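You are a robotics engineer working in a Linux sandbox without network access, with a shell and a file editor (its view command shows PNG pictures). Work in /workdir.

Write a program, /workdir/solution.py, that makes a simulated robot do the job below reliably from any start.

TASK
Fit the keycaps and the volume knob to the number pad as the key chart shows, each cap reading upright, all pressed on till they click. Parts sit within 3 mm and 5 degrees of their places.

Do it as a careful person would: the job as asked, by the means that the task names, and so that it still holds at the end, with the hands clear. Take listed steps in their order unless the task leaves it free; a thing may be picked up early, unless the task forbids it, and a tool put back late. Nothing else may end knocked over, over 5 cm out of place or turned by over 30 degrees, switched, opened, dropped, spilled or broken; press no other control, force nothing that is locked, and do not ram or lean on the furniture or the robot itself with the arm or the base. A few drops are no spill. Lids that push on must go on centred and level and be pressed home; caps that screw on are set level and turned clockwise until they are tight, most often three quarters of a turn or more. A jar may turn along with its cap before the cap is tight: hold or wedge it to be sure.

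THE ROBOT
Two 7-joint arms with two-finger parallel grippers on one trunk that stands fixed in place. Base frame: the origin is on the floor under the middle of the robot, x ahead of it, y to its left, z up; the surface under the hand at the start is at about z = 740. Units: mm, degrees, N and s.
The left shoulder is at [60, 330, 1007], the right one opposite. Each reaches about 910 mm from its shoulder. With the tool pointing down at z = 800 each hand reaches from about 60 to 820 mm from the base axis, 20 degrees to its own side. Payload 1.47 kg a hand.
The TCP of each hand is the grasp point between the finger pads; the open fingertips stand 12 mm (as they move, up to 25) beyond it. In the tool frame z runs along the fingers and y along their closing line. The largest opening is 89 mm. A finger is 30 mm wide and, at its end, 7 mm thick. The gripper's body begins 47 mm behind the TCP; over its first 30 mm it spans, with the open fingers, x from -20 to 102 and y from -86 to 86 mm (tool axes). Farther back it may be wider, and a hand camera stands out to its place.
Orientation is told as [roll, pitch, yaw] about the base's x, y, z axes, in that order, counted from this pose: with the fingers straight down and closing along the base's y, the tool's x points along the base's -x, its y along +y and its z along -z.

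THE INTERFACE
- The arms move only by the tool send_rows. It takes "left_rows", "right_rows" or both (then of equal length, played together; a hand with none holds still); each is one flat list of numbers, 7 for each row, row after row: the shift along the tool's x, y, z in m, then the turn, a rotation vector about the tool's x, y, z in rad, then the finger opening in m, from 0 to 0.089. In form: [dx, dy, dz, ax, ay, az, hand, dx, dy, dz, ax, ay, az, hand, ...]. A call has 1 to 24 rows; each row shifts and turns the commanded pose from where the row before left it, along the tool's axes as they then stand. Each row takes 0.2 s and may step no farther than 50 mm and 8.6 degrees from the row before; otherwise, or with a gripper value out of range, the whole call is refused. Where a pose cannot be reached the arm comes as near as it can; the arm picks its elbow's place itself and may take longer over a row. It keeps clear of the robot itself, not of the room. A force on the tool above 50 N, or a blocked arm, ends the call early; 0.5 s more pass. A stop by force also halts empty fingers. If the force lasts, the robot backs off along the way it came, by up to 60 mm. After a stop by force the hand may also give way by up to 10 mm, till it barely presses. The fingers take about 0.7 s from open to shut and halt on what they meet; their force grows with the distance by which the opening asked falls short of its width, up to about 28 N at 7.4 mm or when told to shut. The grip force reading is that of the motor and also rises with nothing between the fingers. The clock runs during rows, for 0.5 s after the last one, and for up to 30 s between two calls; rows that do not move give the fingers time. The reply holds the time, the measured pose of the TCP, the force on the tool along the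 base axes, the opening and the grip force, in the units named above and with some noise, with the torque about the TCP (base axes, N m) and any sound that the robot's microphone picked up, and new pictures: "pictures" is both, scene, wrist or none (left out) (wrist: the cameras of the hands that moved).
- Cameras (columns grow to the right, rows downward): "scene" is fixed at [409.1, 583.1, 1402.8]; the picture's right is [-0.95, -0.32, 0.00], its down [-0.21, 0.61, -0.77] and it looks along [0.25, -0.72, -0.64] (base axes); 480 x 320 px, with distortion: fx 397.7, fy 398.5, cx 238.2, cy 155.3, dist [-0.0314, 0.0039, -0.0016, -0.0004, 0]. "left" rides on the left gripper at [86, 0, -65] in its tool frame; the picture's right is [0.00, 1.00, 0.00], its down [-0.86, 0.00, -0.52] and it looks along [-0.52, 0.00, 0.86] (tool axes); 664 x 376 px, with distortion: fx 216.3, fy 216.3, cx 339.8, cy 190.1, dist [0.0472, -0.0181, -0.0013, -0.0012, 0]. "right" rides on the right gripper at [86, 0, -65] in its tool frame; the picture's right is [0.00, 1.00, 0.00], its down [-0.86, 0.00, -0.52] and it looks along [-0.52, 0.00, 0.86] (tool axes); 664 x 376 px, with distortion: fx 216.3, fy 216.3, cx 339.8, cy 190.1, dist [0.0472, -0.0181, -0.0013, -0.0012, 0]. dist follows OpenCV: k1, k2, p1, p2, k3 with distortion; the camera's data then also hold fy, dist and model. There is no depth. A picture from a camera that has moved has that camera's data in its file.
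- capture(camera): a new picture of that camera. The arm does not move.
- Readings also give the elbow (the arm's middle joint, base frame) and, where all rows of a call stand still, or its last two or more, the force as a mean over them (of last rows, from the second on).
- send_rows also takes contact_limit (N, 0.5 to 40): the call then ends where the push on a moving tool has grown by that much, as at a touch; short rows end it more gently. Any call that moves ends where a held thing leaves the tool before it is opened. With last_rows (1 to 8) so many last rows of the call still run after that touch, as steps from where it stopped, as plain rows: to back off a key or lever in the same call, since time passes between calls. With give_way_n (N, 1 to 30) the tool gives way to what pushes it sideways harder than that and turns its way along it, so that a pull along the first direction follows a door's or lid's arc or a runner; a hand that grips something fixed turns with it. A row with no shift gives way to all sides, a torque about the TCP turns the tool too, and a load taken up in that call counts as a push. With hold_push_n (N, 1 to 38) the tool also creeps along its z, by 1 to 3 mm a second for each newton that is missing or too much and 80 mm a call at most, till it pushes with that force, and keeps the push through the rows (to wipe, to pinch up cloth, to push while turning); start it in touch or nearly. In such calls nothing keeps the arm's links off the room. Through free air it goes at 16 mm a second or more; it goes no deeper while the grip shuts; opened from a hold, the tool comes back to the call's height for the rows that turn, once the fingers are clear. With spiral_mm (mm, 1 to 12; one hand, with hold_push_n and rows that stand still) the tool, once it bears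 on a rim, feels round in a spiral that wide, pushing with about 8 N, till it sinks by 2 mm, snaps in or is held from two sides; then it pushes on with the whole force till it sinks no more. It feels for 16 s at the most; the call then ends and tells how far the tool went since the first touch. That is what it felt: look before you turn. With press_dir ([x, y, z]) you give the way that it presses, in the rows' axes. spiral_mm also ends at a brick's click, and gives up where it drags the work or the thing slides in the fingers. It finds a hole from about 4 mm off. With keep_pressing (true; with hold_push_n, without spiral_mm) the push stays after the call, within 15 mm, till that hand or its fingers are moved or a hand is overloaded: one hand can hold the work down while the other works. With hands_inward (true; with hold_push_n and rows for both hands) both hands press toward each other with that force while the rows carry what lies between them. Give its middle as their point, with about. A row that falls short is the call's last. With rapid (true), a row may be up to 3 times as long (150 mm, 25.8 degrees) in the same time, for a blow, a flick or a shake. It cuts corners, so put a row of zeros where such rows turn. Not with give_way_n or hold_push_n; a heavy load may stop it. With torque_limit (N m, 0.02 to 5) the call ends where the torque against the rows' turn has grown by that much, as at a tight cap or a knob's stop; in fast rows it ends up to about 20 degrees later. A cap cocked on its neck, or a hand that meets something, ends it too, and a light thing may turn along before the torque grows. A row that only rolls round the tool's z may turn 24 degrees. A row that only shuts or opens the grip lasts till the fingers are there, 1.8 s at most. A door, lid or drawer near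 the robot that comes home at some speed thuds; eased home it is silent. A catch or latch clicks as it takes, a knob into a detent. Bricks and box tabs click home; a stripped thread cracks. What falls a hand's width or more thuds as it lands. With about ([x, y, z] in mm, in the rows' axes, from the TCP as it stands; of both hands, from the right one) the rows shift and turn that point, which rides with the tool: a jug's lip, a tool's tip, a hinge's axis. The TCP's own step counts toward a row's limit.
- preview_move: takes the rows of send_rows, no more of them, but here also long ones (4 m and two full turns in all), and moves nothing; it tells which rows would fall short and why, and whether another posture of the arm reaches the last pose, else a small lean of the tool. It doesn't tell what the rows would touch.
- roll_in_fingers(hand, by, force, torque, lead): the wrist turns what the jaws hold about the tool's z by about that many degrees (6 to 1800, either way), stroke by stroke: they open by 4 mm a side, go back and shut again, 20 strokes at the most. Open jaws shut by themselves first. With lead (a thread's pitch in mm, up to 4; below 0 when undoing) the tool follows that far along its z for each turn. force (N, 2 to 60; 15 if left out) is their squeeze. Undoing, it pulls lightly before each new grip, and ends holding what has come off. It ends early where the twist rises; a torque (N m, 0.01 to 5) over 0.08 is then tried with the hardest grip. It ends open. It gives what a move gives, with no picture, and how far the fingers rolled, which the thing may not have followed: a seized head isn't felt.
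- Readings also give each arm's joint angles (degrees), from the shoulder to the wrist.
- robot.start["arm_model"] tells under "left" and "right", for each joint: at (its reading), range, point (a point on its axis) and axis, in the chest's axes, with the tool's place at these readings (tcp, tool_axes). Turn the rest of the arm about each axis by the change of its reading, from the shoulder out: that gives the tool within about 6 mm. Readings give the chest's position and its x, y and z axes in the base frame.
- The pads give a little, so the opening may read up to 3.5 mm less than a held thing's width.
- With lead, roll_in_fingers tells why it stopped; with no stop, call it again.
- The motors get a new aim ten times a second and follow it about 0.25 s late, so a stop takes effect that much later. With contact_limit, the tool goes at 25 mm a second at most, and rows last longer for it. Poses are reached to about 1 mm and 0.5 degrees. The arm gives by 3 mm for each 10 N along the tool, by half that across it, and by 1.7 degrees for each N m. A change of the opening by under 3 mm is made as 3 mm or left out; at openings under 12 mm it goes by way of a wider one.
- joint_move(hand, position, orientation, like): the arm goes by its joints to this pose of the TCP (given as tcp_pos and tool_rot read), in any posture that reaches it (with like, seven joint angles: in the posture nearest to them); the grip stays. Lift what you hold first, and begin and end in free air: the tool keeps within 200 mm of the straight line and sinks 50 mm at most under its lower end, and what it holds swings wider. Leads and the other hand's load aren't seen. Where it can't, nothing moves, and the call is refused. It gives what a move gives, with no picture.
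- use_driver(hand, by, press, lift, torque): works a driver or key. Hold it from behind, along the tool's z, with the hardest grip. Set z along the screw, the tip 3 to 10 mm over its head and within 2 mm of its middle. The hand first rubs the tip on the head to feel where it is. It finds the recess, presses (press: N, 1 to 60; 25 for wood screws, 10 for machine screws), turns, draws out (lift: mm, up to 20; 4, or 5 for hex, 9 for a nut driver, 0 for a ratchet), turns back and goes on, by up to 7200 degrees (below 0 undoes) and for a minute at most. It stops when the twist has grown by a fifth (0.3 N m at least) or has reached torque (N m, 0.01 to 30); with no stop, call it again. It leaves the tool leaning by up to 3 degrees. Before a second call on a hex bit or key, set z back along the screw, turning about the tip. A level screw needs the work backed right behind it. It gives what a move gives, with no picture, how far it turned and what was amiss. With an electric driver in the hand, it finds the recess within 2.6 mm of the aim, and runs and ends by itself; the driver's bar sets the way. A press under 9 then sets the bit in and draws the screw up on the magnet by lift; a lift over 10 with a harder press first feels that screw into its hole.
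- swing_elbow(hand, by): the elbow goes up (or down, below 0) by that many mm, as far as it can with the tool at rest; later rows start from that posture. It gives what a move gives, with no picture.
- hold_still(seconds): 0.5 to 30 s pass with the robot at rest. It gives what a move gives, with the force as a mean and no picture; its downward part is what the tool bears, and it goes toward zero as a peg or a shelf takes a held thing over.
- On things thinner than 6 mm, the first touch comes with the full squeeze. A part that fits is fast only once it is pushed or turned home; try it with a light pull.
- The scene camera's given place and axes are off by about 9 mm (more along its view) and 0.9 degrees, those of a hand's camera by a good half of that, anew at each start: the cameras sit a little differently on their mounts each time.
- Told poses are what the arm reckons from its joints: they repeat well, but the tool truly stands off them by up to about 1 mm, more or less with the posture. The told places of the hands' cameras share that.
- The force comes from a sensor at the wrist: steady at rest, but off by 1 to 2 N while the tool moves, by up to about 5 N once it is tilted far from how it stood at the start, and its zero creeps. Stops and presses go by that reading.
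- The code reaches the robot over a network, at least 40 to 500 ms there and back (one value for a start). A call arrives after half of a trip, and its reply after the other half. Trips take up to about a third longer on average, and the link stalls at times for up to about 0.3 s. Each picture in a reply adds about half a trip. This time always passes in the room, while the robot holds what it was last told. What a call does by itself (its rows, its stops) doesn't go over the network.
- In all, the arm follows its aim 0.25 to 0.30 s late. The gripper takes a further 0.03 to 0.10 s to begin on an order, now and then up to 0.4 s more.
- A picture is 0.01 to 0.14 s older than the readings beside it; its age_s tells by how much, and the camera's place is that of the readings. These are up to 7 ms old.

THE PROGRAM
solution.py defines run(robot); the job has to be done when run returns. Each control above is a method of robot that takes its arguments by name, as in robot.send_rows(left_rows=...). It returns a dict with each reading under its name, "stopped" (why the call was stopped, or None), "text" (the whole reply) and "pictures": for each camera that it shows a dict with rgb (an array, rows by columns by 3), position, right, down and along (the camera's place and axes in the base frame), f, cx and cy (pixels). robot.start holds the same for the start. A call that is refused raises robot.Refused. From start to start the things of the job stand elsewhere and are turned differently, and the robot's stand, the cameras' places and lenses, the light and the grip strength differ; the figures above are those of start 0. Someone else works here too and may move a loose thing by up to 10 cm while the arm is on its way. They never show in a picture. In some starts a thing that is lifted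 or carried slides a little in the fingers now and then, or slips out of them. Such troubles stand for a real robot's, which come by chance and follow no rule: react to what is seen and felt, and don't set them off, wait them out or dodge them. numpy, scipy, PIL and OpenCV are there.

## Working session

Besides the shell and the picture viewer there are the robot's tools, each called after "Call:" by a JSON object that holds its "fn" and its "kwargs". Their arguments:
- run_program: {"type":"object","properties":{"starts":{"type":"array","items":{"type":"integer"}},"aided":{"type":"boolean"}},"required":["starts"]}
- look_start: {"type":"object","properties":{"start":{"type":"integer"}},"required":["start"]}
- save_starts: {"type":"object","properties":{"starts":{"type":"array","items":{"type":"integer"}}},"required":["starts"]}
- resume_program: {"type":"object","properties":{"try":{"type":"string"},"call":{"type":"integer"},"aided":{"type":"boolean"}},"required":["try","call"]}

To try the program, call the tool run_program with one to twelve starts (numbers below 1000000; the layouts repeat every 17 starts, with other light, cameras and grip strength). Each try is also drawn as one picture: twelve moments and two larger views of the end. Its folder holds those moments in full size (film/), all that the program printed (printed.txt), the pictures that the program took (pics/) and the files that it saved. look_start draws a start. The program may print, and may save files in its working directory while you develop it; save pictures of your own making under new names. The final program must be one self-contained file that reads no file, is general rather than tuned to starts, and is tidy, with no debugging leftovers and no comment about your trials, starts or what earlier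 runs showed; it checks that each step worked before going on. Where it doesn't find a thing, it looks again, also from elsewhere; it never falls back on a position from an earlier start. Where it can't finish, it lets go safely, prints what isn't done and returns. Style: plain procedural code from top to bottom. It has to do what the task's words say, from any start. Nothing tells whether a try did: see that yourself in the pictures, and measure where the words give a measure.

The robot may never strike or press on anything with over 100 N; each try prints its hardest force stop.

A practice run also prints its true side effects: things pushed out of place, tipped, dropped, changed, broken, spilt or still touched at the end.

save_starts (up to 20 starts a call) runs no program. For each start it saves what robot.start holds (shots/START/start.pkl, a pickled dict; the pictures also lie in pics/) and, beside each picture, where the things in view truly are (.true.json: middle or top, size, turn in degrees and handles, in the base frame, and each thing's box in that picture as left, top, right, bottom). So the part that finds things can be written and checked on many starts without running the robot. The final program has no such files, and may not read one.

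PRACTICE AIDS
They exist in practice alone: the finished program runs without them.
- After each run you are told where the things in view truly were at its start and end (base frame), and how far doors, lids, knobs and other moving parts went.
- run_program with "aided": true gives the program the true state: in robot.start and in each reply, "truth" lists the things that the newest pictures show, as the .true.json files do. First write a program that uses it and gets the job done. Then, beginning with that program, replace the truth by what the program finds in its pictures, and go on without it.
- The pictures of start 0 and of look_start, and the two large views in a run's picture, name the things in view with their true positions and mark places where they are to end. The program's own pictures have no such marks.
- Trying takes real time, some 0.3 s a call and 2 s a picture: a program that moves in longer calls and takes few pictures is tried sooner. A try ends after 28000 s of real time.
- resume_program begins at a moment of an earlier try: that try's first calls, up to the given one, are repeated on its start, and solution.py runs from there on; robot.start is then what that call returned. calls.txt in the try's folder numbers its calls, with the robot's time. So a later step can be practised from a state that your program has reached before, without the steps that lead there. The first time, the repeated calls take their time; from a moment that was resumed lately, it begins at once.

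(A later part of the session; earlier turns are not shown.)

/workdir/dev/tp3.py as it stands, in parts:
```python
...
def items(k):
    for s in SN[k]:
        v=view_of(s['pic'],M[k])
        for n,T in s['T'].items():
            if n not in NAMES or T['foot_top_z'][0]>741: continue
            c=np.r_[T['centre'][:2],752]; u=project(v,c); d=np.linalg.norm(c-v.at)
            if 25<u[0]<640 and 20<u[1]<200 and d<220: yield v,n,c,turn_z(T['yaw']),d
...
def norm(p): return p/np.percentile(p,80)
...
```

Call:
{"fn": "run_program", "kwargs": {"starts": [114,115,116,117,118,119,120,121,122,123,124,125], "aided": false}}

```text
start 114: the program ran to its end; ended at 841 s after 661 calls; force stops 0; side effects: none; picture: runs/026_start114/film.png
truly, at the start (base frame, mm): number pad middle [649.0, -57.0, 754.0], turned -176.0 degrees; volume knob middle [524.0, -86.0, 747.0], turned 57.0 degrees; seven keycap middle [559.0, 247.0, 746.0], turned 109.0 degrees; eight keycap middle [715.0, 50.0, 746.0], turned -103.0 degrees; nine keycap middle [514.0, -182.0, 746.0], turned 17.0 degrees; minus keycap middle [567.0, -142.0, 746.0], turned -90.0 degrees; four keycap middle [605.0, 110.0, 746.0], turned 67.0 degrees; five keycap middle [567.0, -94.0, 746.0], turned 143.0 degrees; six keycap middle [445.0, -1.0, 746.0], turned 161.0 degrees; plus keycap middle [462.0, -116.0, 746.0], turned 142.0 degrees; one keycap middle [560.0, 2.0, 746.0], turned 171.0 degrees; two keycap middle [647.0, 176.0, 746.0], turned -142.0 degrees; three keycap middle [584.0, 44.0, 746.0], turned 12.0 degrees; enter keycap middle [490.0, -20.0, 746.0], turned -27.0 degrees; zero keycap middle [535.0, 203.0, 746.0], turned -33.0 degrees; point keycap middle [663.0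, 73.0, 746.0], turned 74.0 degrees
truly, at the end (base frame, mm): number pad middle [649.0, -57.0, 754.0], turned -177.0 degrees; volume knob middle [619.0, -109.0, 764.0], turned 23.0 degrees; seven keycap middle [683.0, -72.0, 765.0], turned -177.0 degrees; eight keycap middle [661.0, -73.0, 765.0], turned -177.0 degrees; nine keycap middle [639.0, -74.0, 765.0], turned -177.0 degrees; minus keycap middle [617.0, -76.0, 765.0], turned -178.0 degrees; four keycap middle [681.0, -50.0, 765.0], turned -178.0 degrees; five keycap middle [659.0, -51.0, 765.0], turned -176.0 degrees; six keycap middle [637.0, -52.0, 765.0], turned -177.0 degrees; plus keycap middle [615.0, -54.0, 765.0], turned -177.0 degrees; one keycap middle [680.0, -28.0, 765.0], turned -175.0 degrees; two keycap middle [658.0, -29.0, 765.0], turned -176.0 degrees; three keycap middle [636.0, -30.0, 765.0], turned -177.0 degrees; enter keycap middle [613.0, -21.0, 765.0], turned -176.0 degrees; zero keycap middle [668.0, -6.0, 765.0], turned -176.0 degrees; point keycap middle [635.0, -8.0, 765.0], turned -177.0 degrees
Trying again: the knob is no longer where it was
Trying again: the 0 has slid in the fingers
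All parts are on and have clicked.

start 115: the program ran to its end; ended at 1011 s after 764 calls; force stops 0; side effects: none; picture: runs/026_start115/film.png
truly, at the start (base frame, mm): number pad middle [672.0, 39.0, 754.0], turned 116.0 degrees; volume knob middle [610.0, -144.0, 747.0], turned -6.0 degrees; seven keycap middle [542.0, 95.0, 746.0], turned -163.0 degrees; eight keycap middle [480.0, -6.0, 746.0], turned -15.0 degrees; nine keycap middle [669.0, 149.0, 746.0], turned 124.0 degrees; minus keycap middle [601.0, 340.0, 746.0], turned 68.0 degrees; four keycap middle [480.0, 121.0, 746.0], turned -34.0 degrees; five keycap middle [504.0, 257.0, 746.0], turned -133.0 degrees; six keycap middle [389.0, -181.0, 746.0], turned 70.0 degrees; plus keycap middle [552.0, -65.0, 746.0], turned -159.0 degrees; one keycap middle [635.0, -93.0, 746.0], turned -171.0 degrees; two keycap middle [668.0, 191.0, 746.0], turned -41.0 degrees; three keycap middle [743.0, -179.0, 746.0], turned 52.0 degrees; enter keycap middle [536.0, -199.0, 746.0], turned 175.0 degrees; zero keycap middle [569.0, 204.0, 746.0], turned 148.0 degrees; point keycap middle [502.0, 32.0, 746.0], turned 0.0 degrees
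truly, at the end (base frame, mm): number pad middle [672.0, 39.0, 754.0], turned 116.0 degrees; volume knob middle [613.0, 47.0, 764.0], turned 17.0 degrees; seven keycap middle [671.0, 2.0, 765.0], turned 116.0 degrees; eight keycap middle [662.0, 22.0, 765.0], turned 115.0 degrees; nine keycap middle [652.0, 41.0, 765.0], turned 118.0 degrees; minus keycap middle [642.0, 61.0, 765.0], turned 117.0 degrees; four keycap middle [691.0, 12.0, 765.0], turned 118.0 degrees; five keycap middle [682.0, 31.0, 765.0], turned 116.0 degrees; six keycap middle [672.0, 51.0, 765.0], turned 115.0 degrees; plus keycap middle [662.0, 71.0, 765.0], turned 116.0 degrees; one keycap middle [711.0, 21.0, 765.0], turned 116.0 degrees; two keycap middle [701.0, 41.0, 765.0], turned 119.0 degrees; three keycap middle [692.0, 61.0, 765.0], turned 116.0 degrees; enter keycap middle [692.0, 85.0, 765.0], turned 116.0 degrees; zero keycap middle [726.0, 41.0, 765.0], turned 116.0 degrees; point keycap middle [711.0, 70.0, 765.0], turned 116.0 degrees
Trying again: the 7 has slid in the fingers
Trying again: the 2 has slid in the fingers
Trying again: the 4 has slid in the fingers
Trying again: the 8 has slid in the fingers
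All parts are on and have clicked.

start 116: the program ran to its end; ended at 1220 s after 807 calls; force stops 0; side effects: none; picture: runs/026_start116/film.png
truly, at the start (base frame, mm): number pad middle [697.0, -64.0, 754.0], turned 93.0 degrees; volume knob middle [753.0, -281.0, 747.0], turned -45.0 degrees; seven keycap middle [664.0, 134.0, 746.0], turned 88.0 degrees; eight keycap middle [730.0, 52.0, 746.0], turned 6.0 degrees; nine keycap middle [593.0, -53.0, 746.0], turned 153.0 degrees; minus keycap middle [641.0, -195.0, 746.0], turned -138.0 degrees; four keycap middle [573.0, -108.0, 746.0], turned -134.0 degrees; five keycap middle [603.0, 110.0, 746.0], turned -44.0 degrees; six keycap middle [513.0, -192.0, 746.0], turned -49.0 degrees; plus keycap middle [461.0, -79.0, 746.0], turned 34.0 degrees; one keycap middle [767.0, 115.0, 746.0], turned 86.0 degrees; two keycap middle [572.0, 44.0, 746.0], turned -144.0 degrees; three keycap middle [666.0, -266.0, 746.0], turned -161.0 degrees; enter keycap middle [770.0, -196.0, 746.0], turned -175.0 degrees; zero keycap middle [716.0, -182.0, 746.0], turned 159.0 degrees; point keycap middle [729.0, 210.0, 746.0], turned -132.0 degrees
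truly, at the end (base frame, mm): number pad middle [697.0, -65.0, 754.0], turned 93.0 degrees; volume knob middle [646.0, -34.0, 764.0], turned -49.0 degrees; seven keycap middle [682.0, -98.0, 765.0], turned 93.0 degrees; eight keycap middle [681.0, -76.0, 765.0], turned 93.0 degrees; nine keycap middle [680.0, -54.0, 765.0], turned 93.0 degrees; minus keycap middle [679.0, -32.0, 765.0], turned 93.0 degrees; four keycap middle [704.0, -97.0, 765.0], turned 93.0 degrees; five keycap middle [703.0, -75.0, 765.0], turned 93.0 degrees; six keycap middle [702.0, -53.0, 765.0], turned 93.0 degrees; plus keycap middle [701.0, -31.0, 765.0], turned 94.0 degrees; one keycap middle [726.0, -96.0, 765.0], turned 93.0 degrees; two keycap middle [725.0, -74.0, 765.0], turned 94.0 degrees; three keycap middle [724.0, -52.0, 765.0], turned 93.0 degrees; enter keycap middle [734.0, -30.0, 765.0], turned 93.0 degrees; zero keycap middle [747.0, -84.0, 765.0], turned 93.0 degrees; point keycap middle [746.0, -51.0, 765.0], turned 93.0 degrees
Trying again: the right hand was stopped: stopped in row 5 (right hand): the held thing left the tool; the commanded pose is now the measured one
Trying again: the 8 has slid in the fingers
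Trying again: the left hand was stopped: stopped in row 4 (left hand): the held thing left the tool; the commanded pose is now the measured one
Trying again: the left hand was stopped: stopped in row 6 (left hand): the held thing left the tool; the commanded pose is now the measured one
All parts are on and have clicked.

start 117: the program ran to its end; ended at 1022 s after 665 calls; force stops 0; side effects: none; picture: runs/026_start117/film.png
truly, at the start (base frame, mm): number pad middle [553.0, -103.0, 754.0], turned 97.0 degrees; volume knob middle [433.0, -265.0, 747.0], turned 38.0 degrees; seven keycap middle [668.0, 16.0, 746.0], turned -158.0 degrees; eight keycap middle [488.0, 159.0, 746.0], turned -161.0 degrees; nine keycap middle [435.0, -129.0, 746.0], turned 54.0 degrees; minus keycap middle [645.0, 61.0, 746.0], turned 165.0 degrees; four keycap middle [736.0, -170.0, 746.0], turned 164.0 degrees; five keycap middle [458.0, -17.0, 746.0], turned 146.0 degrees; six keycap middle [569.0, -327.0, 746.0], turned -109.0 degrees; plus keycap middle [587.0, -274.0, 746.0], turned -10.0 degrees; one keycap middle [415.0, -170.0, 746.0], turned 159.0 degrees; two keycap middle [608.0, 189.0, 746.0], turned -88.0 degrees; three keycap middle [589.0, -211.0, 746.0], turned 68.0 degrees; enter keycap middle [650.0, -219.0, 746.0], turned 177.0 degrees; zero keycap middle [649.0, -316.0, 746.0], turned 72.0 degrees; point keycap middle [556.0, 82.0, 746.0], turned -159.0 degrees
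truly, at the end (base frame, mm): number pad middle [553.0, -103.0, 754.0], turned 97.0 degrees; volume knob middle [500.0, -76.0, 764.0], turned 50.0 degrees; seven keycap middle [540.0, -137.0, 765.0], turned 97.0 degrees; eight keycap middle [538.0, -116.0, 765.0], turned 96.0 degrees; nine keycap middle [535.0, -94.0, 765.0], turned 97.0 degrees; minus keycap middle [532.0, -72.0, 765.0], turned 98.0 degrees; four keycap middle [562.0, -135.0, 765.0], turned 97.0 degrees; five keycap middle [560.0, -113.0, 765.0], turned 97.0 degrees; six keycap middle [557.0, -91.0, 765.0], turned 97.0 degrees; plus keycap middle [554.0, -69.0, 765.0], turned 97.0 degrees; one keycap middle [584.0, -132.0, 765.0], turned 97.0 degrees; two keycap middle [581.0, -110.0, 765.0], turned 97.0 degrees; three keycap middle [579.0, -88.0, 765.0], turned 97.0 degrees; enter keycap middle [587.0, -65.0, 765.0], turned 96.0 degrees; zero keycap middle [605.0, -119.0, 765.0], turned 96.0 degrees; point keycap middle [601.0, -86.0, 765.0], turned 97.0 degrees
Trying again: the 2 has slid in the fingers
All parts are on and have clicked.

start 118: the program ran to its end; ended at 1269 s after 739 calls; force stops 0; side effects: none; picture: runs/026_start118/film.png
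truly, at the start (base frame, mm): number pad middle [693.0, 324.0, 754.0], turned -127.0 degrees; volume knob middle [749.0, -253.0, 747.0], turned -89.0 degrees; seven keycap middle [708.0, -94.0, 746.0], turned 12.0 degrees; eight keycap middle [678.0, -58.0, 746.0], turned 170.0 degrees; nine keycap middle [662.0, 71.0, 746.0], turned 161.0 degrees; minus keycap middle [704.0, 13.0, 746.0], turned 80.0 degrees; four keycap middle [498.0, 280.0, 746.0], turned -50.0 degrees; five keycap middle [481.0, 94.0, 746.0], turned -22.0 degrees; six keycap middle [586.0, 34.0, 746.0], turned 16.0 degrees; plus keycap middle [534.0, -44.0, 746.0], turned 68.0 degrees; one keycap middle [769.0, 108.0, 746.0], turned 105.0 degrees; two keycap middle [647.0, -6.0, 746.0], turned -29.0 degrees; three keycap middle [707.0, -155.0, 746.0], turned 9.0 degrees; enter keycap middle [530.0, -120.0, 746.0], turned -4.0 degrees; zero keycap middle [819.0, 328.0, 746.0], turned -47.0 degrees; point keycap middle [624.0, -45.0, 746.0], turned -62.0 degrees
truly, at the end (base frame, mm): number pad middle [693.0, 325.0, 754.0], turned -126.0 degrees; volume knob middle [714.0, 268.0, 764.0], turned -96.0 degrees; seven keycap middle [726.0, 341.0, 765.0], turned -127.0 degrees; eight keycap middle [713.0, 323.0, 765.0], turned -127.0 degrees; nine keycap middle [700.0, 306.0, 765.0], turned -126.0 degrees; minus keycap middle [687.0, 288.0, 765.0], turned -126.0 degrees; four keycap middle [709.0, 354.0, 765.0], turned -126.0 degrees; five keycap middle [696.0, 336.0, 765.0], turned -126.0 degrees; six keycap middle [683.0, 319.0, 765.0], turned -126.0 degrees; plus keycap middle [669.0, 301.0, 765.0], turned -124.0 degrees; one keycap middle [691.0, 367.0, 765.0], turned -126.0 degrees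; two keycap middle [678.0, 349.0, 765.0], turned -126.0 degrees; three keycap middle [665.0, 332.0, 765.0], turned -125.0 degrees; enter keycap middle [643.0, 321.0, 765.0], turned -127.0 degrees; zero keycap middle [667.0, 371.0, 765.0], turned -126.0 degrees; point keycap middle [647.0, 345.0, 765.0], turned -126.0 degrees
Trying again: the 7 has slid in the fingers
Trying again: the 3 has slid in the fingers
All parts are on and have clicked.

start 119: the program ran to its end; ended at 1217 s after 782 calls; force stops 0; side effects: none; picture: runs/026_start119/film.png
truly, at the start (base frame, mm): number pad middle [659.0, -25.0, 754.0], turned 83.0 degrees; volume knob middle [585.0, 96.0, 747.0], turned 93.0 degrees; seven keycap middle [502.0, -108.0, 746.0], turned 176.0 degrees; eight keycap middle [672.0, -116.0, 746.0], turned -67.0 degrees; nine keycap middle [634.0, -132.0, 746.0], turned -16.0 degrees; minus keycap middle [656.0, 219.0, 746.0], turned 86.0 degrees; four keycap middle [533.0, 37.0, 746.0], turned 122.0 degrees; five keycap middle [525.0, -20.0, 746.0], turned -153.0 degrees; six keycap middle [436.0, 57.0, 746.0], turned -48.0 degrees; plus keycap middle [734.0, -177.0, 746.0], turned 30.0 degrees; one keycap middle [575.0, -137.0, 746.0], turned -133.0 degrees; two keycap middle [382.0, 77.0, 746.0], turned 124.0 degrees; three keycap middle [664.0, -232.0, 746.0], turned 153.0 degrees; enter keycap middle [564.0, 156.0, 746.0], turned -42.0 degrees; zero keycap middle [459.0, -87.0, 746.0], turned 119.0 degrees; point keycap middle [426.0, -5.0, 746.0], turned 95.0 degrees
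truly, at the end (base frame, mm): number pad middle [659.0, -25.0, 754.0], turned 83.0 degrees; volume knob middle [613.0, 14.0, 764.0], turned 88.0 degrees; seven keycap middle [638.0, -56.0, 765.0], turned 83.0 degrees; eight keycap middle [641.0, -34.0, 765.0], turned 84.0 degrees; nine keycap middle [643.0, -12.0, 765.0], turned 83.0 degrees; minus keycap middle [646.0, 10.0, 765.0], turned 83.0 degrees; four keycap middle [660.0, -59.0, 765.0], turned 83.0 degrees; five keycap middle [662.0, -37.0, 765.0], turned 81.0 degrees; six keycap middle [665.0, -15.0, 765.0], turned 83.0 degrees; plus keycap middle [668.0, 7.0, 765.0], turned 83.0 degrees; one keycap middle [681.0, -61.0, 765.0], turned 82.0 degrees; two keycap middle [684.0, -40.0, 765.0], turned 85.0 degrees; three keycap middle [687.0, -18.0, 765.0], turned 83.0 degrees; enter keycap middle [701.0, 3.0, 765.0], turned 83.0 degrees; zero keycap middle [705.0, -53.0, 765.0], turned 83.0 degrees; point keycap middle [709.0, -20.0, 765.0], turned 83.0 degrees
Trying again: the left hand was stopped: stopped in row 7 (left hand): the held thing left the tool; the commanded pose is now the measured one
Trying again: the left hand was stopped: stopped in row 11 (left hand): the held thing left the tool; the commanded pose is now the measured one
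Trying again: the left hand was stopped: stopped in row 5 (left hand): the held thing left the tool; the commanded pose is now the measured one
All parts are on and have clicked.

start 120: the program ran to its end; ended at 999 s after 759 calls; force stops 0; side effects: none; picture: runs/026_start120/film.png
truly, at the start (base frame, mm): number pad middle [715.0, 49.0, 754.0], turned 42.0 degrees; volume knob middle [490.0, -46.0, 747.0], turned -154.0 degrees; seven keycap middle [583.0, -28.0, 746.0], turned -144.0 degrees; eight keycap middle [728.0, 279.0, 746.0], turned 93.0 degrees; nine keycap middle [535.0, 152.0, 746.0], turned -36.0 degrees; minus keycap middle [552.0, 28.0, 746.0], turned -127.0 degrees; four keycap middle [553.0, 95.0, 746.0], turned -127.0 degrees; five keycap middle [617.0, 212.0, 746.0], turned -48.0 degrees; six keycap middle [764.0, 171.0, 746.0], turned -161.0 degrees; plus keycap middle [715.0, 200.0, 746.0], turned -7.0 degrees; one keycap middle [742.0, -149.0, 746.0], turned 79.0 degrees; two keycap middle [580.0, 147.0, 746.0], turned 13.0 degrees; three keycap middle [513.0, 38.0, 746.0], turned -168.0 degrees; enter keycap middle [665.0, -115.0, 746.0], turned -41.0 degrees; zero keycap middle [446.0, 210.0, 746.0], turned 3.0 degrees; point keycap middle [569.0, 200.0, 746.0], turned -120.0 degrees
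truly, at the end (base frame, mm): number pad middle [715.0, 49.0, 754.0], turned 42.0 degrees; volume knob middle [706.0, 108.0, 764.0], turned -144.0 degrees; seven keycap middle [679.0, 39.0, 765.0], turned 42.0 degrees; eight keycap middle [695.0, 54.0, 765.0], turned 42.0 degrees; nine keycap middle [711.0, 69.0, 765.0], turned 42.0 degrees; minus keycap middle [728.0, 84.0, 765.0], turned 42.0 degrees; four keycap middle [694.0, 23.0, 765.0], turned 42.0 degrees; five keycap middle [710.0, 38.0, 765.0], turned 43.0 degrees; six keycap middle [726.0, 52.0, 765.0], turned 42.0 degrees; plus keycap middle [742.0, 67.0, 765.0], turned 42.0 degrees; one keycap middle [708.0, 7.0, 765.0], turned 42.0 degrees; two keycap middle [725.0, 21.0, 765.0], turned 42.0 degrees; three keycap middle [741.0, 36.0, 765.0], turned 44.0 degrees; enter keycap middle [765.0, 43.0, 765.0], turned 42.0 degrees; zero keycap middle [731.0, -2.0, 765.0], turned 42.0 degrees; point keycap middle [756.0, 20.0, 765.0], turned 42.0 degrees
Trying again: the 5 has slid in the fingers
All parts are on and have clicked.

start 121: the program ran to its end; ended at 1072 s after 773 calls; force stops 0; side effects: none; picture: runs/026_start121/film.png
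truly, at the start (base frame, mm): number pad middle [675.0, 18.0, 754.0], turned -20.0 degrees; volume knob middle [533.0, -19.0, 747.0], turned -17.0 degrees; seven keycap middle [727.0, 152.0, 746.0], turned -169.0 degrees; eight keycap middle [538.0, 177.0, 746.0], turned -53.0 degrees; nine keycap middle [449.0, -74.0, 746.0], turned -93.0 degrees; minus keycap middle [483.0, 210.0, 746.0], turned 12.0 degrees; four keycap middle [634.0, 243.0, 746.0], turned 96.0 degrees; five keycap middle [490.0, -44.0, 746.0], turned -81.0 degrees; six keycap middle [646.0, -231.0, 746.0], turned -134.0 degrees; plus keycap middle [492.0, -89.0, 746.0], turned 4.0 degrees; one keycap middle [472.0, 4.0, 746.0], turned -130.0 degrees; two keycap middle [665.0, 200.0, 746.0], turned -144.0 degrees; three keycap middle [731.0, -177.0, 746.0], turned -79.0 degrees; enter keycap middle [548.0, -111.0, 746.0], turned 32.0 degrees; zero keycap middle [366.0, 168.0, 746.0], turned 54.0 degrees; point keycap middle [541.0, 66.0, 746.0], turned 159.0 degrees
truly, at the end (base frame, mm): number pad middle [675.0, 18.0, 754.0], turned -20.0 degrees; volume knob middle [723.0, 54.0, 764.0], turned -39.0 degrees; seven keycap middle [649.0, 45.0, 765.0], turned -18.0 degrees; eight keycap middle [670.0, 38.0, 765.0], turned -20.0 degrees; nine keycap middle [691.0, 31.0, 765.0], turned -20.0 degrees; minus keycap middle [712.0, 23.0, 765.0], turned -19.0 degrees; four keycap middle [642.0, 25.0, 765.0], turned -20.0 degrees; five keycap middle [663.0, 17.0, 765.0], turned -21.0 degrees; six keycap middle [683.0, 10.0, 765.0], turned -20.0 degrees; plus keycap middle [704.0, 2.0, 765.0], turned -20.0 degrees; one keycap middle [635.0, 4.0, 765.0], turned -19.0 degrees; two keycap middle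 [655.0, -4.0, 765.0], turned -19.0 degrees; three keycap middle [676.0, -11.0, 765.0], turned -19.0 degrees; enter keycap middle [693.0, -29.0, 765.0], turned -19.0 degrees; zero keycap middle [638.0, -21.0, 765.0], turned -20.0 degrees; point keycap middle [669.0, -32.0, 765.0], turned -20.0 degrees
Trying again: the Del has slid in the fingers
Trying again: the left hand was stopped: stopped in row 6 (left hand): the held thing left the tool; the commanded pose is now the measured one
Trying again: the 5 has slid in the fingers
Trying again: the 1 has slid in the fingers
Trying again: the 9 has slid in the fingers
All parts are on and have clicked.

start 122: the program ran to its end; ended at 1181 s after 658 calls; force stops 0; side effects: none; picture: runs/026_start122/film.png
truly, at the start (base frame, mm): number pad middle [615.0, -18.0, 754.0], turned -89.0 degrees; volume knob middle [523.0, 85.0, 747.0], turned 41.0 degrees; seven keycap middle [634.0, 73.0, 746.0], turned 159.0 degrees; eight keycap middle [714.0, 141.0, 746.0], turned -96.0 degrees; nine keycap middle [668.0, 116.0, 746.0], turned 82.0 degrees; minus keycap middle [576.0, 124.0, 746.0], turned -120.0 degrees; four keycap middle [413.0, -2.0, 746.0], turned 72.0 degrees; five keycap middle [724.0, -137.0, 746.0], turned 39.0 degrees; six keycap middle [615.0, -216.0, 746.0], turned -147.0 degrees; plus keycap middle [551.0, -117.0, 746.0], turned -126.0 degrees; one keycap middle [627.0, -170.0, 746.0], turned -147.0 degrees; two keycap middle [476.0, 119.0, 746.0], turned 113.0 degrees; three keycap middle [440.0, -81.0, 746.0], turned 44.0 degrees; enter keycap middle [727.0, -222.0, 746.0], turned -53.0 degrees; zero keycap middle [601.0, 264.0, 746.0], turned 69.0 degrees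; point keycap middle [639.0, -107.0, 746.0], turned 141.0 degrees
truly, at the end (base frame, mm): number pad middle [615.0, -18.0, 754.0], turned -89.0 degrees; volume knob middle [666.0, -50.0, 764.0], turned 46.0 degrees; seven keycap middle [632.0, 15.0, 765.0], turned -90.0 degrees; eight keycap middle [632.0, -7.0, 765.0], turned -89.0 degrees; nine keycap middle [632.0, -29.0, 765.0], turned -89.0 degrees; minus keycap middle [633.0, -51.0, 765.0], turned -89.0 degrees; four keycap middle [610.0, 15.0, 765.0], turned -90.0 degrees; five keycap middle [610.0, -7.0, 765.0], turned -90.0 degrees; six keycap middle [610.0, -29.0, 765.0], turned -90.0 degrees; plus keycap middle [611.0, -51.0, 765.0], turned -90.0 degrees; one keycap middle [588.0, 15.0, 765.0], turned -89.0 degrees; two keycap middle [588.0, -7.0, 765.0], turned -90.0 degrees; three keycap middle [588.0, -29.0, 765.0], turned -89.0 degrees; enter keycap middle [578.0, -51.0, 765.0], turned -89.0 degrees; zero keycap middle [566.0, 4.0, 765.0], turned -89.0 degrees; point keycap middle [566.0, -29.0, 765.0], turned -87.0 degrees
All parts are on and have clicked.

start 123: the program ran to its end; ended at 1308 s after 786 calls; force stops 0; side effects: none; picture: runs/026_start123/film.png
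truly, at the start (base frame, mm): number pad middle [421.0, 269.0, 754.0], turned 5.0 degrees; volume knob middle [523.0, -2.0, 747.0], turned 141.0 degrees; seven keycap middle [587.0, 41.0, 746.0], turned 29.0 degrees; eight keycap middle [644.0, 25.0, 746.0], turned 105.0 degrees; nine keycap middle [644.0, -55.0, 746.0], turned -17.0 degrees; minus keycap middle [692.0, 154.0, 746.0], turned 159.0 degrees; four keycap middle [632.0, 202.0, 746.0], turned 96.0 degrees; five keycap middle [743.0, 171.0, 746.0], turned -92.0 degrees; six keycap middle [542.0, -124.0, 746.0], turned -18.0 degrees; plus keycap middle [726.0, -46.0, 746.0], turned 102.0 degrees; one keycap middle [647.0, -229.0, 746.0], turned -11.0 degrees; two keycap middle [542.0, 111.0, 746.0], turned -69.0 degrees; three keycap middle [597.0, -80.0, 746.0], turned -71.0 degrees; enter keycap middle [647.0, 99.0, 746.0], turned 81.0 degrees; zero keycap middle [487.0, -155.0, 746.0], turned 53.0 degrees; point keycap middle [453.0, 94.0, 746.0], turned 133.0 degrees
truly, at the end (base frame, mm): number pad middle [421.0, 269.0, 754.0], turned 5.0 degrees; volume knob middle [450.0, 322.0, 764.0], turned 112.0 degrees; seven keycap middle [387.0, 283.0, 765.0], turned 4.0 degrees; eight keycap middle [409.0, 285.0, 765.0], turned 4.0 degrees; nine keycap middle [430.0, 287.0, 765.0], turned 5.0 degrees; minus keycap middle [452.0, 289.0, 765.0], turned 5.0 degrees; four keycap middle [388.0, 261.0, 765.0], turned 4.0 degrees; five keycap middle [410.0, 263.0, 765.0], turned 5.0 degrees; six keycap middle [432.0, 265.0, 765.0], turned 3.0 degrees; plus keycap middle [454.0, 267.0, 765.0], turned 3.0 degrees; one keycap middle [390.0, 239.0, 765.0], turned 5.0 degrees; two keycap middle [412.0,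 241.0, 765.0], turned 6.0 degrees; three keycap middle [434.0, 243.0, 765.0], turned 5.0 degrees; enter keycap middle [457.0, 234.0, 765.0], turned 5.0 degrees; zero keycap middle [403.0, 218.0, 765.0], turned 4.0 degrees; point keycap middle [436.0, 221.0, 765.0], turned 5.0 degrees
Trying again: the knob is no longer where it was
Trying again: the left hand was stopped: stopped in row 5 (left hand): the held thing left the tool; the commanded pose is now the measured one
Trying again: the 8 has slid in the fingers
Trying again: the left hand was stopped: stopped in row 12 (left hand): the held thing left the tool; the commanded pose is now the measured one
Trying again: the + has slid in the fingers
All parts are on and have clicked.

start 124: the program ran to its end; ended at 984 s after 672 calls; force stops 0; side effects: none; picture: runs/026_start124/film.png
truly, at the start (base frame, mm): number pad middle [673.0, -85.0, 754.0], turned 172.0 degrees; volume knob middle [566.0, -240.0, 747.0], turned 94.0 degrees; seven keycap middle [729.0, 95.0, 746.0], turned 140.0 degrees; eight keycap middle [632.0, 208.0, 746.0], turned 81.0 degrees; nine keycap middle [498.0, -63.0, 746.0], turned 96.0 degrees; minus keycap middle [468.0, -113.0, 746.0], turned -150.0 degrees; four keycap middle [467.0, 169.0, 746.0], turned 95.0 degrees; five keycap middle [376.0, 172.0, 746.0], turned 147.0 degrees; six keycap middle [501.0, -255.0, 746.0], turned -59.0 degrees; plus keycap middle [706.0, -271.0, 746.0], turned -66.0 degrees; one keycap middle [574.0, 75.0, 746.0], turned 132.0 degrees; two keycap middle [478.0, 60.0, 746.0], turned 70.0 degrees; three keycap middle [447.0, -20.0, 746.0], turned -5.0 degrees; enter keycap middle [695.0, -197.0, 746.0], turned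 57.0 degrees; zero keycap middle [553.0, -69.0, 746.0], turned -77.0 degrees; point keycap middle [657.0, 250.0, 746.0], turned 87.0 degrees
truly, at the end (base frame, mm): number pad middle [673.0, -84.0, 754.0], turned 172.0 degrees; volume knob middle [634.0, -130.0, 764.0], turned 81.0 degrees; seven keycap middle [703.0, -106.0, 765.0], turned 173.0 degrees; eight keycap middle [681.0, -103.0, 765.0], turned 173.0 degrees; nine keycap middle [660.0, -100.0, 765.0], turned 171.0 degrees; minus keycap middle [638.0, -97.0, 765.0], turned 173.0 degrees; four keycap middle [706.0, -84.0, 765.0], turned 173.0 degrees; five keycap middle [684.0, -81.0, 765.0], turned 171.0 degrees; six keycap middle [663.0, -78.0, 765.0], turned 170.0 degrees; plus keycap middle [641.0, -75.0, 765.0], turned 174.0 degrees; one keycap middle [709.0, -62.0, 765.0], turned 172.0 degrees; two keycap middle [687.0, -59.0, 765.0], turned 172.0 degrees; three keycap middle [665.0, -56.0, 765.0], turned 172.0 degrees; enter keycap middle [645.0, -42.0, 765.0], turned 173.0 degrees; zero keycap middle [701.0, -39.0, 765.0], turned 172.0 degrees; point keycap middle [668.0, -34.0, 765.0], turned 172.0 degrees
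Trying again: the + has slid in the fingers
All parts are on and have clicked.

start 125: the program ran to its end; ended at 962 s after 677 calls; force stops 0; side effects: none; picture: runs/026_start125/film.png
truly, at the start (base frame, mm): number pad middle [491.0, -173.0, 754.0], turned -115.0 degrees; volume knob middle [632.0, 29.0, 747.0], turned 67.0 degrees; seven keycap middle [590.0, -62.0, 746.0], turned 27.0 degrees; eight keycap middle [591.0, -20.0, 746.0], turned -81.0 degrees; nine keycap middle [614.0, -192.0, 746.0], turned 154.0 degrees; minus keycap middle [688.0, -268.0, 746.0], turned 34.0 degrees; four keycap middle [612.0, -248.0, 746.0], turned 154.0 degrees; five keycap middle [645.0, 89.0, 746.0], turned -134.0 degrees; six keycap middle [622.0, -112.0, 746.0], turned -19.0 degrees; plus keycap middle [680.0, -211.0, 746.0], turned 121.0 degrees; one keycap middle [709.0, -37.0, 746.0], turned -98.0 degrees; two keycap middle [687.0, -159.0, 746.0], turned 173.0 degrees; three keycap middle [542.0, 97.0, 746.0], turned 166.0 degrees; enter keycap middle [480.0, -33.0, 746.0], turned 22.0 degrees; zero keycap middle [598.0, 180.0, 746.0], turned -37.0 degrees; point keycap middle [421.0, 5.0, 746.0], turned -34.0 degrees
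truly, at the end (base frame, mm): number pad middle [491.0, -173.0, 754.0], turned -115.0 degrees; volume knob middle [522.0, -224.0, 764.0], turned 33.0 degrees; seven keycap middle [520.0, -150.0, 765.0], turned -114.0 degrees; eight keycap middle [511.0, -170.0, 765.0], turned -115.0 degrees; nine keycap middle [502.0, -190.0, 765.0], turned -115.0 degrees; minus keycap middle [492.0, -210.0, 765.0], turned -115.0 degrees; four keycap middle [500.0, -141.0, 765.0], turned -114.0 degrees; five keycap middle [491.0, -161.0, 765.0], turned -115.0 degrees; six keycap middle [482.0, -180.0, 765.0], turned -115.0 degrees; plus keycap middle [472.0, -200.0, 765.0], turned -115.0 degrees; one keycap middle [480.0, -131.0, 765.0], turned -115.0 degrees; two keycap middle [471.0, -151.0, 765.0], turned -114.0 degrees; three keycap middle [462.0, -171.0, 765.0], turned -115.0 degrees; enter keycap middle [442.0, -186.0, 765.0], turned -115.0 degrees; zero keycap middle [456.0, -132.0, 765.0], turned -115.0 degrees; point keycap middle [442.0, -162.0, 765.0], turned -116.0 degrees
Trying again: the 7 is no longer where it was
Trying again: the right hand was stopped: stopped in row 20 (right hand): the held thing left the tool; the commanded pose is now the measured one
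All parts are on and have clicked.
```

```bash
cd /workdir && md5sum solution.py runs/026_start125/solution.py && cat runs/026_*/printed.txt | sed 's/stopped in row [0-9]*//; s/the [^ ]* has slid/a part has slid/; s/the [^ ]* is no longer/a part is no longer/; s/left hand\|right hand/hand/g' | sort | uniq -c && grep -l "left the tool" runs/026_*/printed.txt | wc -l && python - <<'E'
import glob,cv2,numpy as np
ims=[]
for s in (115,118,123,125):
    f=sorted(glob.glob('/workdir/runs/026_start%d/pics/*.png'%s),key=lambda p:int(p.split('/')[-1].split('_')[0]))[-1]
    im=cv2.imread(f)[0:260,180:500]; im=cv2.resize(im,None,fx=2,fy=2,interpolation=cv2.INTER_CUBIC); cv2.putText(im,str(s),(5,20),0,0.7,(0,255,255),2); ims.append(im)
cv2.imwrite('/workdir/v/end.png',np.vstack([np.hstack(ims[:2]),np.hstack(ims[2:])]))
E
```

```text
9d8b9165fa031ddbbf900d885398ce11  solution.py
9d8b9165fa031ddbbf900d885398ce11  runs/026_start125/solution.py
     12 All parts are on and have clicked.
     17 Trying again: a part has slid in the fingers
      3 Trying again: a part is no longer where it was
     10 Trying again: the hand was stopped:  (hand): the held thing left the tool; the commanded pose is now the measured one
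5
```

View /workdir/runs/026_start115/film.png

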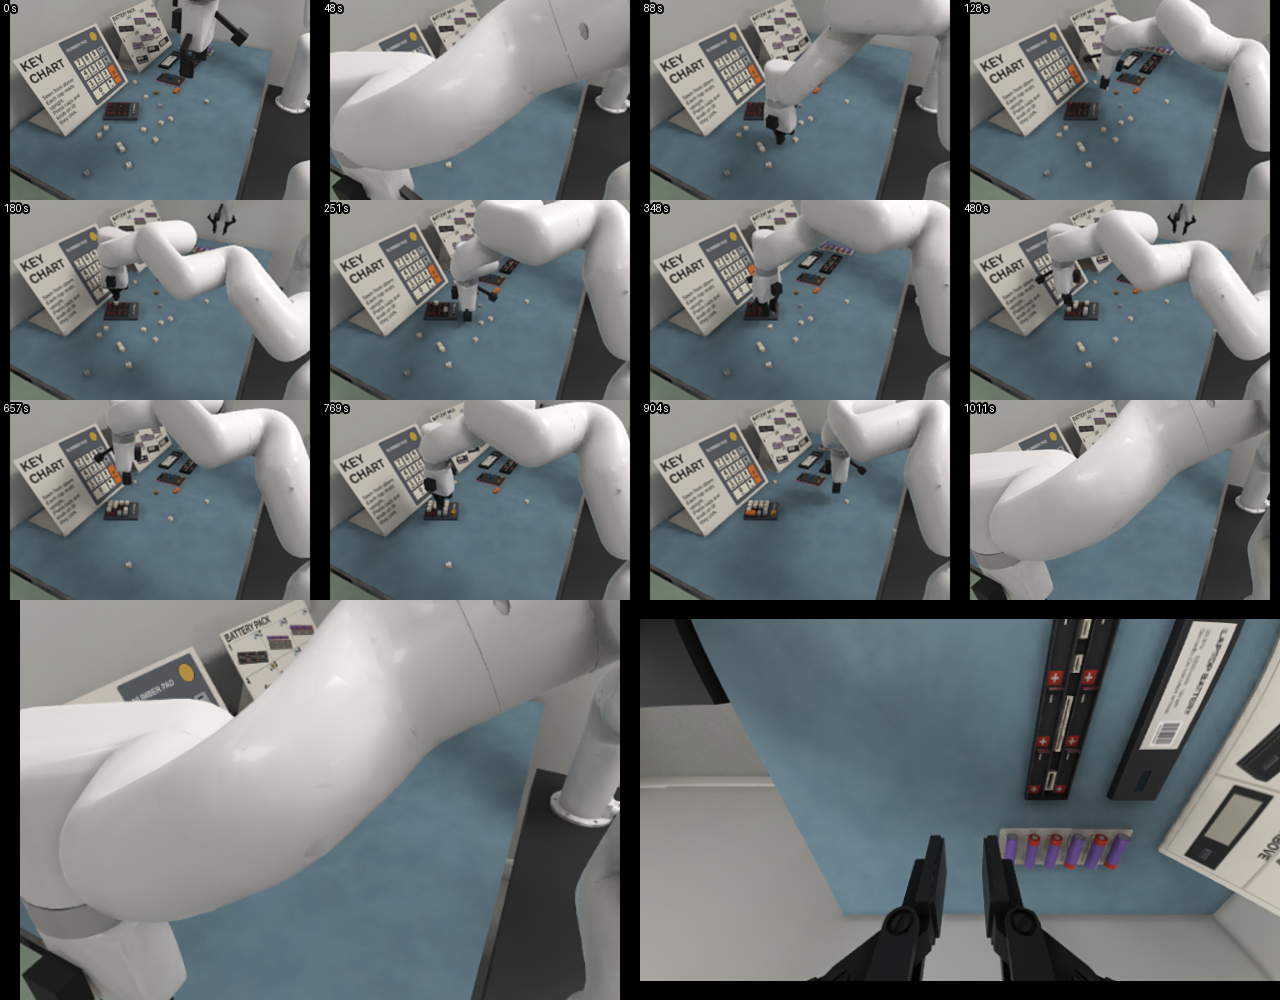

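View /workdir/v/end.png

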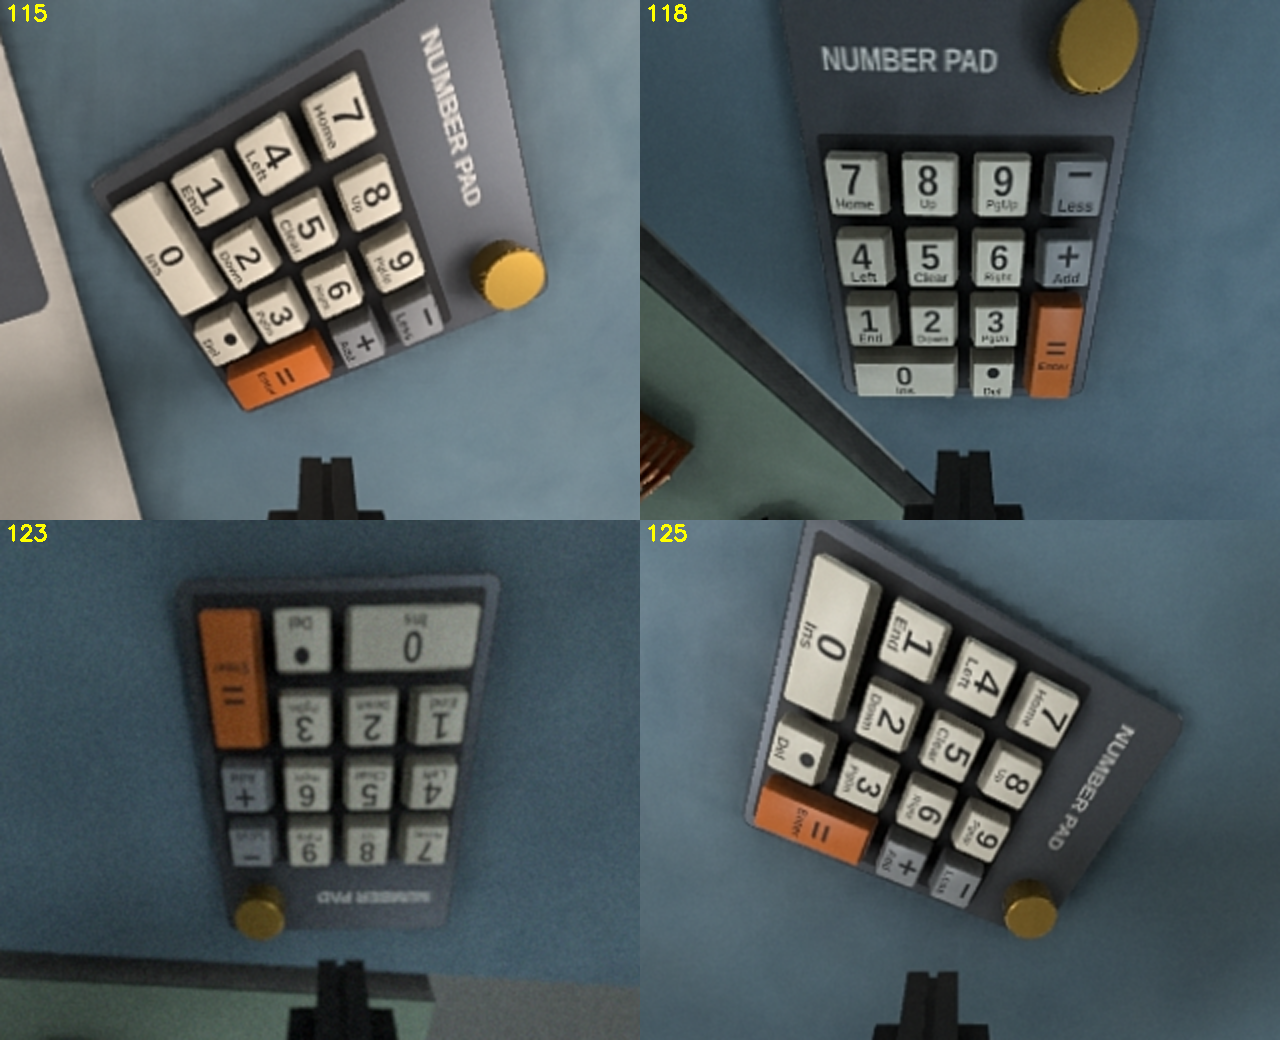

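```bash
cd /workdir && python - <<'E'
import numpy as np
PL=[(33,50),(-33,17),(-11,17),(11,17),(33,17),(-33,-5),(-11,-5),(11,-5),(33,-5),(-33,-27),(-11,-27),(11,-27),(33,-38),(-22,-49),(11,-49)]
D={114:"649 -57 -177;619 -109 0;683 -72 -177;661 -73 -177;639 -74 -177;617 -76 -178;681 -50 -178;659 -51 -176;637 -52 -177;615 -54 -177;680 -28 -175;658 -29 -176;636 -30 -177;613 -21 -176;668 -6 -176;635 -8 -177",
115:"672 39 116;613 47 0;671 2 116;662 22 115;652 41 118;642 61 117;691 12 118;682 31 116;672 51 115;662 71 116;711 21 116;701 41 119;692 61 116;692 85 116;726 41 116;711 70 116",
116:"697 -65 93;646 -34 0;682 -98 93;681 -76 93;680 -54 93;679 -32 93;704 -97 93;703 -75 93;702 -53 93;701 -31 94;726 -96 93;725 -74 94;724 -52 93;734 -30 93;747 -84 93;746 -51 93",
117:"553 -103 97;500 -76 0;540 -137 97;538 -116 96;535 -94 97;532 -72 98;562 -135 97;560 -113 97;557 -91 97;554 -69 97;584 -132 97;581 -110 97;579 -88 97;587 -65 96;605 -119 96;601 -86 97",
118:"693 325 -126;714 268 0;726 341 -127;713 323 -127;700 306 -126;687 288 -126;709 354 -126;696 336 -126;683 319 -126;669 301 -124;691 367 -126;678 349 -126;665 332 -125;643 321 -127;667 371 -126;647 345 -126",
119:"659 -25 83;613 14 0;638 -56 83;641 -34 84;643 -12 83;646 10 83;660 -59 83;662 -37 81;665 -15 83;668 7 83;681 -61 82;684 -40 85;687 -18 83;701 3 83;705 -53 83;709 -20 83",
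120:"715 49 42;706 108 0;679 39 42;695 54 42;711 69 42;728 84 42;694 23 42;710 38 43;726 52 42;742 67 42;708 7 42;725 21 42;741 36 44;765 43 42;731 -2 42;756 20 42",
121:"675 18 -20;723 54 0;649 45 -18;670 38 -20;691 31 -20;712 23 -19;642 25 -20;663 17 -21;683 10 -20;704 2 -20;635 4 -19;655 -4 -19;676 -11 -19;693 -29 -19;638 -21 -20;669 -32 -20",
122:"615 -18 -89;666 -50 0;632 15 -90;632 -7 -89;632 -29 -89;633 -51 -89;610 15 -90;610 -7 -90;610 -29 -90;611 -51 -90;588 15 -89;588 -7 -90;588 -29 -89;578 -51 -89;566 4 -89;566 -29 -87",
123:"421 269 5;450 322 0;387 283 4;409 285 4;430 287 5;452 289 5;388 261 4;410 263 5;432 265 3;454 267 3;390 239 5;412 241 6;434 243 5;457 234 5;403 218 4;436 221 5",
124:"673 -84 172;634 -130 0;703 -106 173;681 -103 173;660 -100 171;638 -97 173;706 -84 173;684 -81 171;663 -78 170;641 -75 174;709 -62 172;687 -59 172;665 -56 172;645 -42 173;701 -39 172;668 -34 172",
125:"491 -173 -115;522 -224 0;520 -150 -114;511 -170 -115;502 -190 -115;492 -210 -115;500 -141 -114;491 -161 -115;482 -180 -115;472 -200 -115;480 -131 -115;471 -151 -114;462 -171 -115;442 -186 -115;456 -132 -115;442 -162 -116"}
for s,t in D.items():
    A=np.array([r.split() for r in t.split(';')],float); a=np.radians(A[0,2]); R=np.array([[np.cos(a),-np.sin(a)],[np.sin(a),np.cos(a)]])
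    print(s,'worst %.1f mm'%np.linalg.norm(A[1:,:2]-A[0,:2]-np.array(PL)@R.T,axis=1).max(),'%.0f deg'%np.abs((A[2:,2]-A[0,2]+180)%360-180).max())
E
grep -n -i "truth\|open(\|debug\|start [0-9]\|runs/" solution.py | cut -c1-120; awk 'length>120' solution.py | wc -l
```

```text
114 worst 1.1 mm 2 deg
115 worst 0.7 mm 3 deg
116 worst 1.2 mm 1 deg
117 worst 1.0 mm 1 deg
118 worst 1.0 mm 2 deg
119 worst 0.9 mm 2 deg
120 worst 0.9 mm 2 deg
121 worst 0.8 mm 2 deg
122 worst 0.9 mm 2 deg
123 worst 0.6 mm 2 deg
124 worst 1.3 mm 2 deg
125 worst 1.0 mm 1 deg
0
```

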